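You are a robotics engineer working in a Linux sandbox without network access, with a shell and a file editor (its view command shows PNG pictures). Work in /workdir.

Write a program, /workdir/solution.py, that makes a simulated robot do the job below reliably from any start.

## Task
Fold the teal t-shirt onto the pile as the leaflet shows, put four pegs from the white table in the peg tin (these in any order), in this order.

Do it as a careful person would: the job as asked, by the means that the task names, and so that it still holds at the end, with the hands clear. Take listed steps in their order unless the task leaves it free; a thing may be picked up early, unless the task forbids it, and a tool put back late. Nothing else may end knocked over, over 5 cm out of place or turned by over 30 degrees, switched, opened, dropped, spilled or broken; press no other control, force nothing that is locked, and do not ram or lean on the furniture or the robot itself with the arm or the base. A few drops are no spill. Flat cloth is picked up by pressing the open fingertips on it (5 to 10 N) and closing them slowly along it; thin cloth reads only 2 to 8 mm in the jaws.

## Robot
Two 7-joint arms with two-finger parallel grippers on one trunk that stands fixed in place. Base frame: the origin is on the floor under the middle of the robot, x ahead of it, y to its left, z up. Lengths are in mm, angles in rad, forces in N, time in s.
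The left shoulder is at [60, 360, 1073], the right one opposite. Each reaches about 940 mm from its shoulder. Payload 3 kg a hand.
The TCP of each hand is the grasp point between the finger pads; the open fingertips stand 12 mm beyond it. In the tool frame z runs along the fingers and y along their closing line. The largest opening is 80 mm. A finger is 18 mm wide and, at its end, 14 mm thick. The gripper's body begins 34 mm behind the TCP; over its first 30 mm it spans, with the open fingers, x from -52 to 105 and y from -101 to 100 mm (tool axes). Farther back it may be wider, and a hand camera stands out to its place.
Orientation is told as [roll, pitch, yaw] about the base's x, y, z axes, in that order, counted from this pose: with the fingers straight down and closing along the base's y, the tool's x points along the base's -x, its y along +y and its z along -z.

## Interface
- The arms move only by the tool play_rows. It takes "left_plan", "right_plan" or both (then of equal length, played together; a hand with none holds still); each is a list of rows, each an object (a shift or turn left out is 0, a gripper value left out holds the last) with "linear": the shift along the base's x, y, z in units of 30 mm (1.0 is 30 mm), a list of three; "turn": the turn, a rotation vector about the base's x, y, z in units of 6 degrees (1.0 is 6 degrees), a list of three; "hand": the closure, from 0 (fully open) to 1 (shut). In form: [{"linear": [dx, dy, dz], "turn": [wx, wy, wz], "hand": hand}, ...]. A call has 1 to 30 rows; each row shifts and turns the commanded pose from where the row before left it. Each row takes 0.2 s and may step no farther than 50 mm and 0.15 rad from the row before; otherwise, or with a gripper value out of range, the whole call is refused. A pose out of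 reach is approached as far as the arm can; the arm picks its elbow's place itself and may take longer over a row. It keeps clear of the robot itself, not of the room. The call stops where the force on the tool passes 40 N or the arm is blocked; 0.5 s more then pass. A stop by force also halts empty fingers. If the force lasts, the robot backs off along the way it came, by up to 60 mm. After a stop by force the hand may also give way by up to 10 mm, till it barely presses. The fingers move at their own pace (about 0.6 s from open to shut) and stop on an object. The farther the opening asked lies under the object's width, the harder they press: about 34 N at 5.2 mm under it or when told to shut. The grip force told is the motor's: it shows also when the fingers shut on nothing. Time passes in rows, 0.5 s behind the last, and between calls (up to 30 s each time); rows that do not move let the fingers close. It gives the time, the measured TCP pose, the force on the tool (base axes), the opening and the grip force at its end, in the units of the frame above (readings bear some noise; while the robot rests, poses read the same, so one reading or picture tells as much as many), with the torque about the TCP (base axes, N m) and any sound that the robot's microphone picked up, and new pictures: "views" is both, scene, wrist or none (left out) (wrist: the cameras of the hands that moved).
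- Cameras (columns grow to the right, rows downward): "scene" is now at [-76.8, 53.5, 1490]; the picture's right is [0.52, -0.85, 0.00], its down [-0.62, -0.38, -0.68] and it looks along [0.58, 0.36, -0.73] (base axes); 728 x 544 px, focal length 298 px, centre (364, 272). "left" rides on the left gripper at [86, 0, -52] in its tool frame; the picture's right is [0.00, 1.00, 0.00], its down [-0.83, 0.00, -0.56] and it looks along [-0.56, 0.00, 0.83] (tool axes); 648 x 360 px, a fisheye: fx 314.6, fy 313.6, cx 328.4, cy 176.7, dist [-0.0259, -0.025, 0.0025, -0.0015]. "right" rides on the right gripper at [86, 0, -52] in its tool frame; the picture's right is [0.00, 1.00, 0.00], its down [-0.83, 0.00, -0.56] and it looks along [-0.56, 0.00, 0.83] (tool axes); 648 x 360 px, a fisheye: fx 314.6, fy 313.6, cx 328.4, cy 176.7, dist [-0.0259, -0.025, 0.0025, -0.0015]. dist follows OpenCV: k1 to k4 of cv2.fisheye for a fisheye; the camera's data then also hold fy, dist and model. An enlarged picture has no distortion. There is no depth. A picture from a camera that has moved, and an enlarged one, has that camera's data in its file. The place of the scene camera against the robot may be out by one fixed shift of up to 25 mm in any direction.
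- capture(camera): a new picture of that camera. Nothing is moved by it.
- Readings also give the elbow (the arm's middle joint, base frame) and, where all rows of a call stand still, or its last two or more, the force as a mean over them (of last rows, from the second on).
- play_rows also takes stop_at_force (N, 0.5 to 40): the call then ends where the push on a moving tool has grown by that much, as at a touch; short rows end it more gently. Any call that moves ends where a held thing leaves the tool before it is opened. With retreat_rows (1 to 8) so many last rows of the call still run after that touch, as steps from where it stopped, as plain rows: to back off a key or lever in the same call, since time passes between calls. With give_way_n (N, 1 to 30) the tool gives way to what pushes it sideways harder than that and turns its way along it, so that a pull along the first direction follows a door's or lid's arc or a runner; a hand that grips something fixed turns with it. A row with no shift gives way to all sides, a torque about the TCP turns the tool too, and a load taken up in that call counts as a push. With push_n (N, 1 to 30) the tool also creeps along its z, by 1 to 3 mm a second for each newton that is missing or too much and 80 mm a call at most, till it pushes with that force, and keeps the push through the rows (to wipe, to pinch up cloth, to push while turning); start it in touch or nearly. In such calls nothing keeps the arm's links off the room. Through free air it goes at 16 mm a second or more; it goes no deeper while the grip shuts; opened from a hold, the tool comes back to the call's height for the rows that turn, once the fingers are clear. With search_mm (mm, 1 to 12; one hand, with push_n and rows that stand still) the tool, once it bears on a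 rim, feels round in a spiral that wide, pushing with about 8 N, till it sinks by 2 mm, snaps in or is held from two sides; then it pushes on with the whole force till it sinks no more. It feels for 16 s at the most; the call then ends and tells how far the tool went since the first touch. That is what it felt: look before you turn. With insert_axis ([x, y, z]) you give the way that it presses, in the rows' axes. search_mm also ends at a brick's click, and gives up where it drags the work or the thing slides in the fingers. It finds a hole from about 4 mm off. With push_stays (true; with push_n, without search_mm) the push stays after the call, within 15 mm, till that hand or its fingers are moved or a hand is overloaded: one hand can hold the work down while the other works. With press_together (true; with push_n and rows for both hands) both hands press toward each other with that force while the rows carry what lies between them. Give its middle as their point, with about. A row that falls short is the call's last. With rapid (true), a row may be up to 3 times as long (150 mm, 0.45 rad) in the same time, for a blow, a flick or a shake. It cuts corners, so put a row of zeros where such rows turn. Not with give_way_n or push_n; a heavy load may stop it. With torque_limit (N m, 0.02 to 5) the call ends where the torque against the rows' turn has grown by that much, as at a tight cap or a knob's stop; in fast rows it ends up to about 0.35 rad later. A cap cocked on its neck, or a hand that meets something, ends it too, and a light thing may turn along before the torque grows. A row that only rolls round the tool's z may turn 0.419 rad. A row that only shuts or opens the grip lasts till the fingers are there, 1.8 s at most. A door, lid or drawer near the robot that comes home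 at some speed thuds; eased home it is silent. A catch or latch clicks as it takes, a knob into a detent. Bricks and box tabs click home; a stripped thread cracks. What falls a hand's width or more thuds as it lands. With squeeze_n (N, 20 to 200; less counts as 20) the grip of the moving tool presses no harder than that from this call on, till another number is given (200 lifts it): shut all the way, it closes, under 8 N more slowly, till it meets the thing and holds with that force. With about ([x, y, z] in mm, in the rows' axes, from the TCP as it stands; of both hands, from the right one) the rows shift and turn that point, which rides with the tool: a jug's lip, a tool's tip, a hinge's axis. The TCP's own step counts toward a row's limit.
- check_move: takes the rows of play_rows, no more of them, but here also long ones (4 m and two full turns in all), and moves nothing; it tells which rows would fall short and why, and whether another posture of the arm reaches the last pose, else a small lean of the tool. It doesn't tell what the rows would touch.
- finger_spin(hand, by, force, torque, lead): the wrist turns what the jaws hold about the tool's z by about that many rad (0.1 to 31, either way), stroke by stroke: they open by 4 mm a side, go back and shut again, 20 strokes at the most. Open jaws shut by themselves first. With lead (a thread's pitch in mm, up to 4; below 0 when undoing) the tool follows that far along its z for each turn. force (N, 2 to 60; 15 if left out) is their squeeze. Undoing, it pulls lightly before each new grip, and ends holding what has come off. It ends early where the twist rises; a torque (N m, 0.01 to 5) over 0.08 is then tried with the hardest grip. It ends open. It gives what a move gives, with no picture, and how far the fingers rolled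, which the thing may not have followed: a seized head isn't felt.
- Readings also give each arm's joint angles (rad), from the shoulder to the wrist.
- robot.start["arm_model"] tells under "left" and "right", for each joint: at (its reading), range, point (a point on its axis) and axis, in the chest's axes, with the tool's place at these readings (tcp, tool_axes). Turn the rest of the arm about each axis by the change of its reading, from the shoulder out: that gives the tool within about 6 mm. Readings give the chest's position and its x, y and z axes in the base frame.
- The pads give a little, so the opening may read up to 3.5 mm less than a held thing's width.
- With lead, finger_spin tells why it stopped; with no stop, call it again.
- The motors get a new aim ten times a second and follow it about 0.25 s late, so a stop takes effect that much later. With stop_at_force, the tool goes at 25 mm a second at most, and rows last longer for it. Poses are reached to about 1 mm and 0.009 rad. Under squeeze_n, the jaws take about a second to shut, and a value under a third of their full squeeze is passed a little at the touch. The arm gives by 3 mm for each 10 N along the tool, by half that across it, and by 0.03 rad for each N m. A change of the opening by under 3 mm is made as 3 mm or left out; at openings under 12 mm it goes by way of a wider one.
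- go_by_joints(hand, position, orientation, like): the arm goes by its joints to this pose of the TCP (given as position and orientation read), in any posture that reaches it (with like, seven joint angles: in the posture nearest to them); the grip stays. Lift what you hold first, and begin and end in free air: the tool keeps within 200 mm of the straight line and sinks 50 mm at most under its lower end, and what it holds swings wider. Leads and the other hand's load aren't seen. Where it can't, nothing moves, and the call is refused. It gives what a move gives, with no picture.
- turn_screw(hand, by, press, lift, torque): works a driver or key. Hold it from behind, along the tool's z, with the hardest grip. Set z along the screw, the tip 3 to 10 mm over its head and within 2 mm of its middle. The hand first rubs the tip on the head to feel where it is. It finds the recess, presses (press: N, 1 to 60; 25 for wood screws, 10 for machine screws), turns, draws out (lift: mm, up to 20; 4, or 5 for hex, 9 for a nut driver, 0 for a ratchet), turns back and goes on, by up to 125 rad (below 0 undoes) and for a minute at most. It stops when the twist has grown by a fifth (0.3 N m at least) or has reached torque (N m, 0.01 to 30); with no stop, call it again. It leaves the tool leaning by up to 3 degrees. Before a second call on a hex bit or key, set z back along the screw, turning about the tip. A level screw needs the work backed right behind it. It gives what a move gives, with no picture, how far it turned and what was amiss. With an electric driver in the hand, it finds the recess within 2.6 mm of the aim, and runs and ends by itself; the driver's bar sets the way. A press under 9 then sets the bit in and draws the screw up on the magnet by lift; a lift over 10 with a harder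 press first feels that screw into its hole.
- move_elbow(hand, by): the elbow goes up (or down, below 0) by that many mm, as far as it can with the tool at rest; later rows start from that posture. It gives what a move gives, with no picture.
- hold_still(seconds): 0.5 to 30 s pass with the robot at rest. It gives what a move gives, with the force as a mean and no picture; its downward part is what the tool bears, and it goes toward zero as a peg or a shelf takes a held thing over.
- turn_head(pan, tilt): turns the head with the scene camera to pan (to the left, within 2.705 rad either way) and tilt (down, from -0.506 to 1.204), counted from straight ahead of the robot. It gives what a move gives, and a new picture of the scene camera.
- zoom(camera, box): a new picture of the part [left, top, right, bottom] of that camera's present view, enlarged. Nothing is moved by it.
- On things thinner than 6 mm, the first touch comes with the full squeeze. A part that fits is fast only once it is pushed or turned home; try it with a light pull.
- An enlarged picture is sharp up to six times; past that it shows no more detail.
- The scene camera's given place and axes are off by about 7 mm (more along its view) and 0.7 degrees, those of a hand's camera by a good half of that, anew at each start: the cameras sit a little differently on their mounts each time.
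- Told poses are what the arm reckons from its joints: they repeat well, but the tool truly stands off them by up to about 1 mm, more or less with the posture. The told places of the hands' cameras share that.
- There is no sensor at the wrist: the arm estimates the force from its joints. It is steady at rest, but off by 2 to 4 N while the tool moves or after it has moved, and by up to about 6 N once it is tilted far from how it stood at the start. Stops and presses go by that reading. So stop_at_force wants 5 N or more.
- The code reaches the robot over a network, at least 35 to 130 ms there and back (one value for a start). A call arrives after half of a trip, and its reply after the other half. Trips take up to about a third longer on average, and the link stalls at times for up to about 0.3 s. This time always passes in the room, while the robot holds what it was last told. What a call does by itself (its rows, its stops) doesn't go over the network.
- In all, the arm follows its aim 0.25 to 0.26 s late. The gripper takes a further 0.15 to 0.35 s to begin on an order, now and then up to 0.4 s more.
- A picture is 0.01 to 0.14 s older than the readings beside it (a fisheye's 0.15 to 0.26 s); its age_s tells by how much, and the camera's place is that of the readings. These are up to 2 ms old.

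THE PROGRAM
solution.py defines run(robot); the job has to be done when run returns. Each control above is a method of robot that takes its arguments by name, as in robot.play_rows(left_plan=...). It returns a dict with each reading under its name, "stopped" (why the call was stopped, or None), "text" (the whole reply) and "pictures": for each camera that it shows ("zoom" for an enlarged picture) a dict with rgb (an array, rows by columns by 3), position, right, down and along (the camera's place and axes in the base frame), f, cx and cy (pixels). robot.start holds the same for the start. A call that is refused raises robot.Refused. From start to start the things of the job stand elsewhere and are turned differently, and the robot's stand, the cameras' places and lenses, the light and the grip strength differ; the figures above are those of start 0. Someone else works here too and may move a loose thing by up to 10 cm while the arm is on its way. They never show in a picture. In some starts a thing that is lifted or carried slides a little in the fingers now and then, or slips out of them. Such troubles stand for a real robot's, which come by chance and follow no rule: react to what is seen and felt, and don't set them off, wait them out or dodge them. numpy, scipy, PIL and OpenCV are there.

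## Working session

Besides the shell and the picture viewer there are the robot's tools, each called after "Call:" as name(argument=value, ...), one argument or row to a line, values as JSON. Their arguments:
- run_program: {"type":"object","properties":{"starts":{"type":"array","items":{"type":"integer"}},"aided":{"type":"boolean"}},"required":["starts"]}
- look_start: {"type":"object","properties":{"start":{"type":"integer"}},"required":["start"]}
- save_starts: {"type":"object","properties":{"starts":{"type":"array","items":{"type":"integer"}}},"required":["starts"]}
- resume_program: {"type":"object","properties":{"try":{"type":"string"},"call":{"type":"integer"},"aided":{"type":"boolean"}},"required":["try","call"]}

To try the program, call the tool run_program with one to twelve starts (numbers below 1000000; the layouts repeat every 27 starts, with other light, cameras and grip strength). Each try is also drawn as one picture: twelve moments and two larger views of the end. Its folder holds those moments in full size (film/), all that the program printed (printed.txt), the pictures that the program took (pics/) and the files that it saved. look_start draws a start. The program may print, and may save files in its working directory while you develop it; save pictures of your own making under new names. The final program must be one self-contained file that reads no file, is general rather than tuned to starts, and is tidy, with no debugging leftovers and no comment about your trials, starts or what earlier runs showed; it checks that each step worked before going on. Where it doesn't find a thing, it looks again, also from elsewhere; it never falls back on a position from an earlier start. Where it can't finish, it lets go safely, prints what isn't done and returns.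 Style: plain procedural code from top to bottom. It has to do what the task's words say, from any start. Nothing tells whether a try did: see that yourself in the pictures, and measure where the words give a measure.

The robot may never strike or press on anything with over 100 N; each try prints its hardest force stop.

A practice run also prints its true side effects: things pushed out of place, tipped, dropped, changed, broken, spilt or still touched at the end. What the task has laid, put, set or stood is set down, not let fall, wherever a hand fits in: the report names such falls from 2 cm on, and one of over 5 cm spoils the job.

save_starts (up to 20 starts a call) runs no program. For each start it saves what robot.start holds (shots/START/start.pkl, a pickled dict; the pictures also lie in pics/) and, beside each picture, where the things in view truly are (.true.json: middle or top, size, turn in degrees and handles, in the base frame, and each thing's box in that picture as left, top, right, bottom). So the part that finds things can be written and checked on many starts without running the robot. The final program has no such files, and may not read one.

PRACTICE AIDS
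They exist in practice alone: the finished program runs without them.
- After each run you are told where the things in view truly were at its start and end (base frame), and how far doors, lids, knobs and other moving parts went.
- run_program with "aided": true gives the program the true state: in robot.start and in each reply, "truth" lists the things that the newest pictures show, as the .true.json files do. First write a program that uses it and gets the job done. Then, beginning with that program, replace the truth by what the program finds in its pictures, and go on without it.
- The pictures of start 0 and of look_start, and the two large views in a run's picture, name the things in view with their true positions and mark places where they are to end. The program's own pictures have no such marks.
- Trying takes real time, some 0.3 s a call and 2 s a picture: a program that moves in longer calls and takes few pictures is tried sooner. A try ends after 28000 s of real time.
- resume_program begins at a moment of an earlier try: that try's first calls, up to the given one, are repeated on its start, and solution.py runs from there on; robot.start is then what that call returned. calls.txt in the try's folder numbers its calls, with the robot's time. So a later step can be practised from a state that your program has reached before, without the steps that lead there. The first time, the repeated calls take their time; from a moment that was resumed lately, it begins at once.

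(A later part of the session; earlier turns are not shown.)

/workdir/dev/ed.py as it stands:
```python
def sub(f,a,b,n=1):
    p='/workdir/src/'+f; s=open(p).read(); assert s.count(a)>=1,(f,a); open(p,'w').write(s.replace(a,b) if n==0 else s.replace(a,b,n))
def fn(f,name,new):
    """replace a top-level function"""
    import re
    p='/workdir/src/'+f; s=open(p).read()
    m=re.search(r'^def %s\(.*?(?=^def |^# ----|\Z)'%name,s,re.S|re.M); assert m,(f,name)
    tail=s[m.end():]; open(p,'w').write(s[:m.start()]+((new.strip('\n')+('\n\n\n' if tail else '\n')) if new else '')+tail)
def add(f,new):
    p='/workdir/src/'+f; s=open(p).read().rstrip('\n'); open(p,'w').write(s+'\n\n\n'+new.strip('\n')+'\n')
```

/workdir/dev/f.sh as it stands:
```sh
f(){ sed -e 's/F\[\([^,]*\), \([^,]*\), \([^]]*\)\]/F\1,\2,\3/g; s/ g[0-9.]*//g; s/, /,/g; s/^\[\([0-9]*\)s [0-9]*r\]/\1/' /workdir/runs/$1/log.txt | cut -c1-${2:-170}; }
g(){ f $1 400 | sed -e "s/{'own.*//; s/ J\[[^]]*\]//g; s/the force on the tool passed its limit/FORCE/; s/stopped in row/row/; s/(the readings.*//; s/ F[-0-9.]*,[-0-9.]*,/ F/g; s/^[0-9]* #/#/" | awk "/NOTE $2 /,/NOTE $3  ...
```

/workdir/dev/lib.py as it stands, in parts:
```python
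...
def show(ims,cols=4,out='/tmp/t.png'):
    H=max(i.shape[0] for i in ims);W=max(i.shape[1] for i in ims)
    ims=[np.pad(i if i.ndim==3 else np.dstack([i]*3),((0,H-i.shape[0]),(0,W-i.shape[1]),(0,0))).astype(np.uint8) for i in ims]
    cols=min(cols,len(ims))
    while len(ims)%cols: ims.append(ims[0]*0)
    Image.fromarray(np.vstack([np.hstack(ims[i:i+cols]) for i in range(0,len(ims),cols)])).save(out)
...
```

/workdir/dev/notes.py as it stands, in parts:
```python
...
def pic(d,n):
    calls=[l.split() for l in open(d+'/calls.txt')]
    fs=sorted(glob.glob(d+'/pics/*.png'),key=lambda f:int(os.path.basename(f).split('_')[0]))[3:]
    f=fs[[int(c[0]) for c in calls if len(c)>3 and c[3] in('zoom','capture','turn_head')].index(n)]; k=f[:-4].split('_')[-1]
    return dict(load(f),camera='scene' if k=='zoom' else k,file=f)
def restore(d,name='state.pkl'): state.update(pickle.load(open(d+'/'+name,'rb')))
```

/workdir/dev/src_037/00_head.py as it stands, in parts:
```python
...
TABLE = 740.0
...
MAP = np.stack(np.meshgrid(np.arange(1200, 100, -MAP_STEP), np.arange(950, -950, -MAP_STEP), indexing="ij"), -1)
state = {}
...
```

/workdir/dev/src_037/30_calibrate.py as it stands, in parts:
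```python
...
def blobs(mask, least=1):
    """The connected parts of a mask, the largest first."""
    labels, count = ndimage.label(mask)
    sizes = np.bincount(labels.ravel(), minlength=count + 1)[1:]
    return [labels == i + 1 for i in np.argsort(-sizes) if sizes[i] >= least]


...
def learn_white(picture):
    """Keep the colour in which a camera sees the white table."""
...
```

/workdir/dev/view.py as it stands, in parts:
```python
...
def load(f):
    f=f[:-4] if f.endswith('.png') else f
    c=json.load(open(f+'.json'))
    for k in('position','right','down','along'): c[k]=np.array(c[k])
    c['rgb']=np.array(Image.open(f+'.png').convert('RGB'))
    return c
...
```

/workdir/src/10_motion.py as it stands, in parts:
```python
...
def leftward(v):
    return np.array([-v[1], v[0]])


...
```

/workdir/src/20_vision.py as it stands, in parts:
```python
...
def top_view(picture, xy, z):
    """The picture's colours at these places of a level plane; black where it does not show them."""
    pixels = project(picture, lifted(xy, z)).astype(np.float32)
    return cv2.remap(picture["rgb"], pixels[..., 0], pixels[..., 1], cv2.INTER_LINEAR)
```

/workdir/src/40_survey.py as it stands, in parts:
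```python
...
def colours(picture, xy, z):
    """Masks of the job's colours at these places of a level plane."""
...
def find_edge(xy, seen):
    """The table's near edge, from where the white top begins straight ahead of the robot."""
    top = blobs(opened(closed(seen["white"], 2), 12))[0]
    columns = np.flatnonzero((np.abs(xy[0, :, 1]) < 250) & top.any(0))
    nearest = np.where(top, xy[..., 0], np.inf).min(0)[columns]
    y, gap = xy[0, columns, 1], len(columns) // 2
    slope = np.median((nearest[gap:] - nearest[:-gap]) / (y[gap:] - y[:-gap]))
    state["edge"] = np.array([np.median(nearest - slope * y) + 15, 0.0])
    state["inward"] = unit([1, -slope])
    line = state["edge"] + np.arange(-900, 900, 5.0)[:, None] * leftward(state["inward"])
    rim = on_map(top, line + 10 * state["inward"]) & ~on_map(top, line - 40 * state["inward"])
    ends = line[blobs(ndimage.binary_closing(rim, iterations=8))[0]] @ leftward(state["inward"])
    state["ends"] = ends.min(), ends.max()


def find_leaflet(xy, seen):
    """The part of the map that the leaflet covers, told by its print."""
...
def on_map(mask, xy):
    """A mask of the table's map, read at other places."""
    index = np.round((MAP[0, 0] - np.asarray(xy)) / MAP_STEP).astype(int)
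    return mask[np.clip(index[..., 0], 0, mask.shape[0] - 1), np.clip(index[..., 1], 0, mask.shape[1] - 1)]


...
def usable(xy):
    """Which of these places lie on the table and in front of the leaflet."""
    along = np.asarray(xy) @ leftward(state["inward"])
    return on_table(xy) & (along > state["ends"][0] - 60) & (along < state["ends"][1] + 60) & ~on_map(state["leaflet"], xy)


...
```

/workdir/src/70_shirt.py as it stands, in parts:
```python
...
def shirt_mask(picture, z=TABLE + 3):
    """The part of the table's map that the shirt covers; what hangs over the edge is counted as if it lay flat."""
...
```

```bash
cd /workdir/dev; cat lib.py t_pile.py; cat ../src/30_calibrate.py; cat ../runs/039_start25/calls.txt | sed -n 1,60p | cut -c1-100 | tail -22; cat ../runs/03[89]*/log.txt | grep -o " o[0-9.]* g[0-9.]*" | awk '{o=substr($1,2)+0; g=substr($2,2)+0; if (g>20) h[int(o)]++} END {for (k in h) print k, h[k]}' | sort -n | tr '\n' ';'
```

```text
import glob,pickle,json,re,sys,os
src=''.join(open(f).read() for f in sorted(glob.glob('/workdir/src/[0-8]*.py')))
exec(compile(src,'parts','exec'),globals())
from PIL import Image
def zero(): state['mounts']={c:np.zeros(6) for c in('scene','left','right')}
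def loadsv(s):
    d=pickle.load(open(sorted(glob.glob(f'/workdir/runs/0[23][0-9]_start{s}/data.pkl'))[0],'rb'))
    for c in d['shots']: c['rgb']=cv2.imdecode(c.pop('png'),1)
    return d
def things(s):
    th={}
    for f in glob.glob(f'/workdir/shots/{s%27}/pics/*.true.json'):
        for t in json.load(open(f))['things']: th[(t['name'],tuple(t.get('centre',t.get('top'))))]=t
    return list(th.values())
def show(ims,cols=4,out='/tmp/t.png'):
    H=max(i.shape[0] for i in ims);W=max(i.shape[1] for i in ims)
    ims=[np.pad(i if i.ndim==3 else np.dstack([i]*3),((0,H-i.shape[0]),(0,W-i.shape[1]),(0,0))).astype(np.uint8) for i in ims]
    cols=min(cols,len(ims))
    while len(ims)%cols: ims.append(ims[0]*0)
    Image.fromarray(np.vstack([np.hstack(ims[i:i+cols]) for i in range(0,len(ims),cols)])).save(out)
zero()
import sys,os; sys.path.insert(0,'/workdir'); os.chdir('/tmp')
from notes import pic
import solution as S, pickle, numpy as np
d='/workdir/runs/037_start21'; S.state.update(pickle.load(open(d+'/laid.pkl','rb'))); S.state['readings']=dict(time=0)
import glob; from view import load; f=sorted(glob.glob(d+'/pics/*right.png'))[-1]
p=dict(load(f),camera='right'); S._ph=lambda *a:p; S.move=lambda *a,**k:print(a); S.park=lambda *a:None; S.raised=lambda *a:0
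print(S.misfit_on_pile()); print(open('log.txt').read()[-300:])

# ---------------------------------------------------------------- finding how the cameras sit

def disc(radius):
    return cv2.getStructuringElement(cv2.MORPH_ELLIPSE, (2 * int(radius) + 1,) * 2)


def opened(mask, radius):
    return cv2.morphologyEx(mask.astype(np.uint8), cv2.MORPH_OPEN, disc(radius)) > 0


def closed(mask, radius):
    return cv2.morphologyEx(mask.astype(np.uint8), cv2.MORPH_CLOSE, disc(radius)) > 0


def blobs(mask, least=1):
    """The connected parts of a mask, the largest first."""
    labels, count = ndimage.label(mask)
    sizes = np.bincount(labels.ravel(), minlength=count + 1)[1:]
    return [labels == i + 1 for i in np.argsort(-sizes) if sizes[i] >= least]


def black_part(picture, expected, across, half, thinnest, areas, share):
    """The pixel at the middle of a black part of the gripper, sought on a plane through where it should be."""
    points = expected + grid([0, 0], half, 0.4) @ across
    pixels = project(picture, points).astype(np.float32)
    view = cv2.remap(picture["rgb"], pixels[..., 0], pixels[..., 1], cv2.INTER_LINEAR, borderValue=(128, 128, 128))
    light = cv2.GaussianBlur(view.max(-1), (0, 0), 1)
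    black = opened(light < (1 - share) * np.percentile(light, 3) + share * np.percentile(light, 65), thinnest / 0.8)
    middles = [points[part].mean(0) for part in blobs(black) if areas[0] < part.sum() * 0.16 < areas[1]]
    return project(picture, min(middles, key=lambda p: np.linalg.norm(p - expected))) if middles else None


def sightings(picture, pose):
    """Where a picture shows a hand's camera housing, or in its own camera the two finger pads."""
    turn = turn_of(pose)
    if picture["camera"] == "scene":
        points = [pose[:3] + turn.apply(CAMERA_HOUSING)]
        axes = np.linalg.svd([points[0] - picture["position"]])[2][1:]
        pixels = [black_part(picture, points[0], axes, 60, 17, (550, 1500), 0.23)]
    else:
        points = [pose[:3] + turn.apply(PAD * [1, side, 1]) for side in (-1, 1)]
        pixels = [black_part(picture, point, turn.as_matrix().T[1:], 28, 8, (300, 440), 0.47) for point in points]
    return [(picture, point, pixel) for point, pixel in zip(points, pixels) if pixel is not None]


def fit_mount(camera, seen):
    """Fit a camera's mounting error to the sightings. Gives how many of them agree with it."""
    usual = np.array([15, 15, 15, 8, 8, 8] if camera == "scene" else [3, 3, 5, 4, 4, 4])

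    def misses(error):
        state["mounts"][camera] = error
        return np.array([(project(picture, point) - pixel) * np.linalg.norm(point - picture["position"]) / picture["f"]
                         for picture, point, pixel in seen]).reshape(-1, 2)

    error = np.zeros(6)
    for spread in (20, 5, 2, 1):
        weights = 2 / np.hypot(1, np.linalg.norm(misses(error), axis=1, keepdims=True) / spread) ** 2
        error = least_squares(lambda e: np.r_[(misses(e) * weights).ravel(), e / usual], error).x
    return int(np.sum(np.linalg.norm(misses(error), axis=1) < 2))


def learn_white(picture):
    """Keep the colour in which a camera sees the white table."""
    place, axes = corrected(picture)
    view = top_view(picture, grid(place[:2] + axes[:2, 2] * (place[2] - TABLE) / -axes[2, 2], 200, 4), TABLE)
    pixels = view.reshape(-1, 3) + 1.0
    pixels = pixels[(pixels.min(1) > 0.65 * pixels.max(1)) & (pixels.max(1) > 50)]
    if len(pixels) < 100:
        raise GiveUp("the white table is not in view")
    state["white"][picture["camera"]] = np.median(pixels[pixels.sum(1) >= np.median(pixels.sum(1))], axis=0)


def calibrate():
    """Show both hands to the cameras in a few places, and so find the cameras' mounting errors."""
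    move({hand: [raised(hand, 1100), rest_pose(hand)] for hand in HANDS})
    state["overview"] = dict(call("turn_head", pan=0.0, tilt=0.78)["pictures"]["scene"], camera="scene")
    learn_white(state["overview"])
    eye = state["overview"]["position"]
    seen = {camera: [] for camera in state["mounts"]}
    for x, y, z in ((480, 330, 880), (590, 160, 880), (440, 140, 1020), (430, 140, 880)):
        ways = {}
        for hand in HANDS:
            sight = np.array([x, y * SIDE[hand], z]) - eye
            lean = np.degrees(np.arctan2(-sight[2], np.hypot(*sight[:2]))) - 12
            ways[hand] = [at([x, y * SIDE[hand]], z, bearing(sight), -lean * unit(sight[:2]), 80)]
        move(ways)
        for hand in HANDS:
            pose, own = pose_now(hand), photo(hand)
            housing = pose[:3] + turn_of(pose).apply(CAMERA_HOUSING)
            seen["scene"] += sightings(scene_photo(housing, 90, housing[2]), pose)
            seen[hand] += sightings(own, pose)
            if x > 550:
                learn_white(own)
    park(*HANDS)
    if min(fit_mount(camera, seen[camera]) for camera in seen) < 3:
        raise GiveUp("the cameras do not show the hands clearly")

13 13.6 s play_rows
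14 13.7 s capture
15 13.8 s zoom
16 14.0 s capture
17 14.2 s zoom
18 16.5 s play_rows
19 16.6 s capture
20 16.8 s zoom
21 17.0 s capture
22 17.1 s zoom
23 21.3 s play_rows
24 23.8 s go_by_joints
25 24.0 s zoom
26 24.2 s zoom
27 24.3 s zoom
28 28.4 s play_rows
29 28.5 s capture
30 28.6 s capture
31 31.8 s play_rows
32 31.9 s capture
33 32.1 s capture
34 33.7 s play_rows
0 21;1 161;2 550;3 449;4 97;5 6;6 2;7 2;15 759;
```

```bash
cd /workdir/dev; cat > t_25.py <<'E'
from lib import *
from notes import pic
d='/workdir/runs/039_start25'
calls=[l.split() for l in open(d+'/calls.txt')]
n=[int(c[0]) for c in calls if len(c)>3 and c[3]=='turn_head'][0]
state['overview']=pic(d,n); state['white']={}; learn_white(state['overview'])
tiles=[pic(d,k) for k in (25,26,27)]
seen = colours(state["overview"], MAP, TABLE)
for tile in tiles:
    part = colours(tile, MAP, TABLE); seen = {name: np.where(part["shown"], part[name], seen[name]) for name in seen}
find_edge(MAP,seen); find_leaflet(MAP,seen); print(state['edge'],state['ends'],state['inward'])
im=top_view(state['overview'],MAP,TABLE); m=np.dstack([usable(MAP)*255,seen['yellow']*255,seen['white']*255])
show([im,m],1)
E
python3 t_25.py
```

```text
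[337.67741935   0.        ] (np.float64(-459.5542973778), np.float64(350.4457010024108)) [ 0.99986995 -0.01612693]
```

View /tmp/t.png

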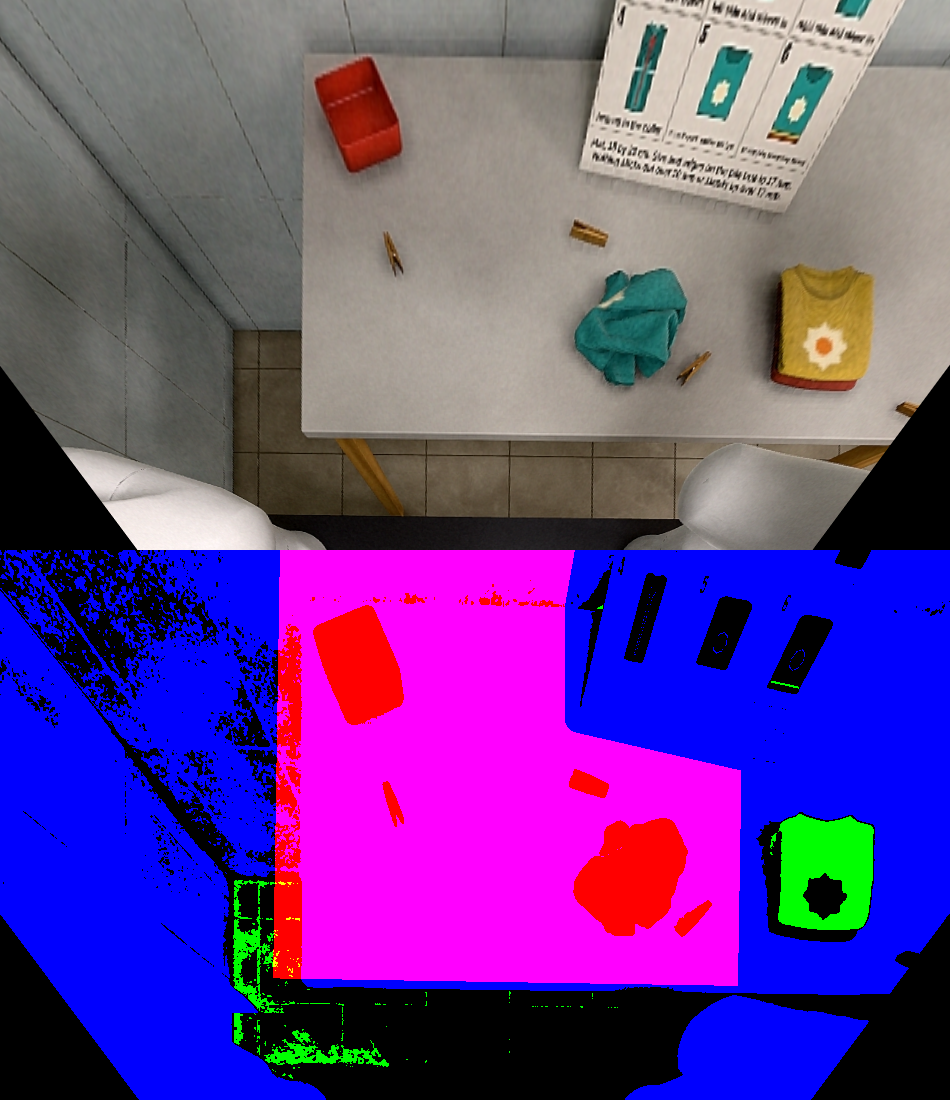

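```bash
cd /workdir/dev; cp -r ../src src_039; cat t_sv.py; cat t_wp.py; python3 - <<'E'
from ed import *
sub('40_survey.py','''    line = state["edge"] + np.arange(-900, 900, 5.0)[:, None] * leftward(state["inward"])
    rim = on_map(top, line + 10 * state["inward"]) & ~on_map(top, line - 40 * state["inward"])
    ends = line[blobs(ndimage.binary_closing(rim, iterations=8))[0]] @ leftward(state["inward"])
    state["ends"] = ends.min(), ends.max()
''','''    along = leftward(state["inward"])
    line = state["edge"] + np.arange(-900, 900, 5.0)[:, None] * along
    rim = blobs(ndimage.binary_closing(on_map(top, line + 10 * state["inward"]), iterations=8))[0]
    ends = line[rim & ndimage.binary_opening(~on_map(top, line - 40 * state["inward"]), iterations=4)][[0, -1]]
    state["ends"] = [end @ along if on_map(seen["shown"], end + side * 90 * along) else side * 900 for end, side in zip(ends, (-1, 1))]
''')
E
python3 t_25.py
```

```text
from lib import *
import lib,time
np.set_printoptions(suppress=True,precision=0,linewidth=170)
def fake(s):
    d=loadsv(s); state.clear(); zero(); state['white']={}; state['overview']=d['shots'][0]; learn_white(state['overview'])
    seen=[x for p in d['shots'] if p['tag']=='scenepad' for x in sightings(p,p['pose'])]
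    if seen: fit_mount('scene',seen)
    lib.park=lambda *a:None
    lib.scene_photo=lambda c,h,z=0: d['shots'][1+int(np.argmin(np.abs(c[1]-np.array([480,0,-480]))))]
if __name__=='__main__':
  ims=[]
  for s in map(int,sys.argv[1:]):
    fake(s); t=time.time(); seen,pegs=survey(); state['pile']=state['home']=locate('pile','yellow',find_pile,seen); state['tin']=locate('tin','red',find_tin,seen); t=time.time()-t
    th=things(s)
    def err(b):
        q=min(th,key=lambda t:distance(t.get('centre',t.get('top')),b['middle'])+(99 if 'red' in t['name'] or 'teal' in t['name'] else 0)); e=b['middle']-q.get('centre',q.get('top'))[:2]
        return f"({e[0]:.0f},{e[1]:.0f},{wrap(b['angle']-q['yaw']-(90 if 'yell' in q['name'] else 0),180):.0f}|{b['misfit']:.1f}{'' if b.get('free',1) else 'X'})"
    lf=MAP[state['leaflet']&(np.abs(MAP[...,1])<200)]
    print(s,'%.1fs'%t,'edge',state['edge'][0].round(),round(bearing(state['inward'])),'leaf',lf[:,0].min() if len(lf) else None,'pile',state['pile']['middle'],state['pile']['angle'],err(state['pile']),'tin',state['tin']['middle'],err(state['tin']),'pegs',*map(err,pegs))
    im=top_view(state['overview'],MAP,740.).copy(); im[state['leaflet']]//=2; im[state['room']>50,1]=220; im[np.abs((MAP-state['edge'])@state['inward'])<2]=(255,0,0); ims.append(im[::2,::2])
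  show(ims,4)
from t_sv import *
ims=[]
for s in map(int,sys.argv[1:]):
    try: fake(s)
    except Exception as e: continue
    seen,pegs=survey(); state['pile']=state['home']=locate('pile','yellow',find_pile,seen); state['tin']=locate('tin','red',find_tin,seen)
    im=top_view(state['overview'],MAP,740.).copy(); P=lambda q:tuple(((MAP[0,0]-q)/2)[::-1].astype(int).tolist())
    try:
        choose_work_place(); d=dock_for(state['hem']); print(s,'edge',state['edge'][0].round(),round(bearing(state['inward'])),'hem',state['hem'],'room',on_map(state['clear'],state['hem']-SHIRT).min().round(),'pile',state['pile']['middle'],state['pile']['angle'],'dock',d[0],round(d[1]),d[2])
        for q in state['hem']-SHIRT: cv2.circle(im,P(q),1,(255,0,0),-1)
        cv2.polylines(im,[np.array([P(d[0]+np.array(c)*PILE_REACH@np.array([heading(d[1]),heading(d[1]+90)])) for c in[(1,1),(1,-1),(-1,-1),(-1,1)]])],True,(0,0,255),2)
    except GiveUp as e: print(s,e)
    cv2.putText(im,str(s),(5,50),0,2,(255,255,0),3); ims.append(im[::2,::2])
show(ims,4)
[337.67741935   0.        ] [-900, np.float64(350.4457010024108)] [ 0.99986995 -0.01612693]
```

```bash
cd /workdir/dev; . ./f.sh; grep -h "NOTE" ../runs/03[89]*/log.txt | grep -E "400.0\] [0-9.]+ " | sed -e "s/{'own.*//; s/.*400.0\]//" | tr -d ' ' | tr '\n' ' ' | cut -c1-1200; echo; cat > t_24.py <<'E'
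from lib import *
from notes import pic,restore
d='/workdir/runs/039_start24'; restore(d)
from view import load
p=dict(load(d+'/pics/156_right.png'),camera='right') if os.path.exists(d+'/pics/156_right.png') else None
m=shirt_mask(p); im=top_view(p,MAP,743.)
show([im[150:450,400:750],np.dstack([m*255,(state['peg_gap']<32)*255,state['flower']*255])[150:450,400:750],p['rgb']],3)
E
python3 t_24.py; g 039_start12 3 4 170 | tail -22
```

```text
0.0r[0,0,0,1,2] 0.0[-1,0,0,4,6] 0.0r[0,3,1,2,3] 0.0[-2,1,1,3,4] 0.1lr[0,0,-2,0,1] 0.1[-2,0,2,4,11] 0.0[0,0,0,1,2] 0.0r[0,-1,-2,-1,-1] 0.0[-1,0,-1,0,0] 0.0[1,1,-1,-1,-1] 0.0[-2,0,0,2,0] 0.0r[0,0,0,0,-1] 0.0[0,0,0,1,0] 0.0r[0,0,0,-1,0] 0.0[2,3,4,5,9] 0.0r[2,0,0,3,1] 0.0r[0,0,0,2,1] 0.0r[2,1,1,4,2] 0.0r[0,0,0,2,1] 0.1lr[-11,0,2,5,-2] 0.1lr[-2,4,5,6,-3] 0.1lr[-2,4,5,7,-2] 0.1lr[0,6,7,6,-1] 0.0r[-1,0,-1,0,-1] 0.0[-1,0,0,0,0] 0.0[1,0,0,0,-4] 0.1lr[-4,1,0,1,0] 0.1lr[-2,0,0,1,0] 0.1lr[-2,0,0,1,-1] 0.1lr[-1,1,2,2,-1] 0.1r[1,0,0,0,2] 0.1[2,2,4,7,11] 0.0r[-1,-1,-1,0,0] 0.0[-3,-1,0,3,2] 0.1r[-10,2,10,20,23] 0.1[-12,4,13,25,30] 0.2lr[-15,-1,24,2,-26] 0.1lr[3,1,0,0,2] 0.1[3,5,7,11,16] 

204 NOTE 3 0 hem 
#143 l [615,-112,881,-30,0,0] F-0.1 o27.8 
#145 l [624,-119,764,-30,0,0] F1.0 o23.8 
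#146 l [624,-119,755,-30,0,0] F4.5 o23.8 
#147 l [624,-118,755,-30,0,0] F4.5 o2.3 
#148 l [623,-118,764,-31,0,0] F-0.1 o2.3 
#149 l [651,-111,785,-35,0,0] F-0.1 o2.3 
#150 r [859,-258,880,7,4,0] F0.7 o27.9 
#152 r [866,-253,764,8,10,1] F-0.5 o24.1 
#153 r [868,-252,759,7,10,1] F7.8 o24.1 
#154 r [868,-251,759,7,10,2] F9.2 o2.0 
#155 r [864,-253,760,7,10,1] F0.9 o2.0 
#156 l [646,123,1199,-90,0,0] F-1.7 o2.3 r [647,-123,1200,90,0,0] F-0.8 o1.8 
#157 l [647,134,1200,-90,0,0] F-0.9 o2.3 r [647,-133,1200,90,0,0] F-1.0 o1.8 
#158 l [648,143,1200,-90,0,0] F0.1 o2.3 r [647,-144,1200,90,0,0] F0.5 o1.8 
#159 l [646,153,1201,-90,0,0] F-0.5 o2.3 r [647,-153,1200,90,0,0] F0.2 o1.8 
#160 l [647,157,1200,-90,0,0] F-0.2 o2.3 r [647,-157,1200,90,0,0] F0.3 o1.8 
#162 l [790,158,834,-90,3,-1] F0.3 o2.3 r [790,-158,835,90,4,1] F-0.1 o1.8 
#163 l [857,157,779,-90,10,-3] F0.1 o2.3 r [858,-158,780,90,11,3] F-0.5 o1.8 
#164 l [857,158,779,-90,11,-3] F0.2 o32.4 r [858,-158,780,90,11,3] F0.2 o31.9 
#165 l [857,158,879,-90,11,-3] F-0.1 o32.4 r [858,-158,879,90,11,3] F-0.3 o31.9 
250 NOTE 4 [668.0,-34.4,190.7,0.0,400.0] 0.1 lr [-11,0,2,5,-2] 
```

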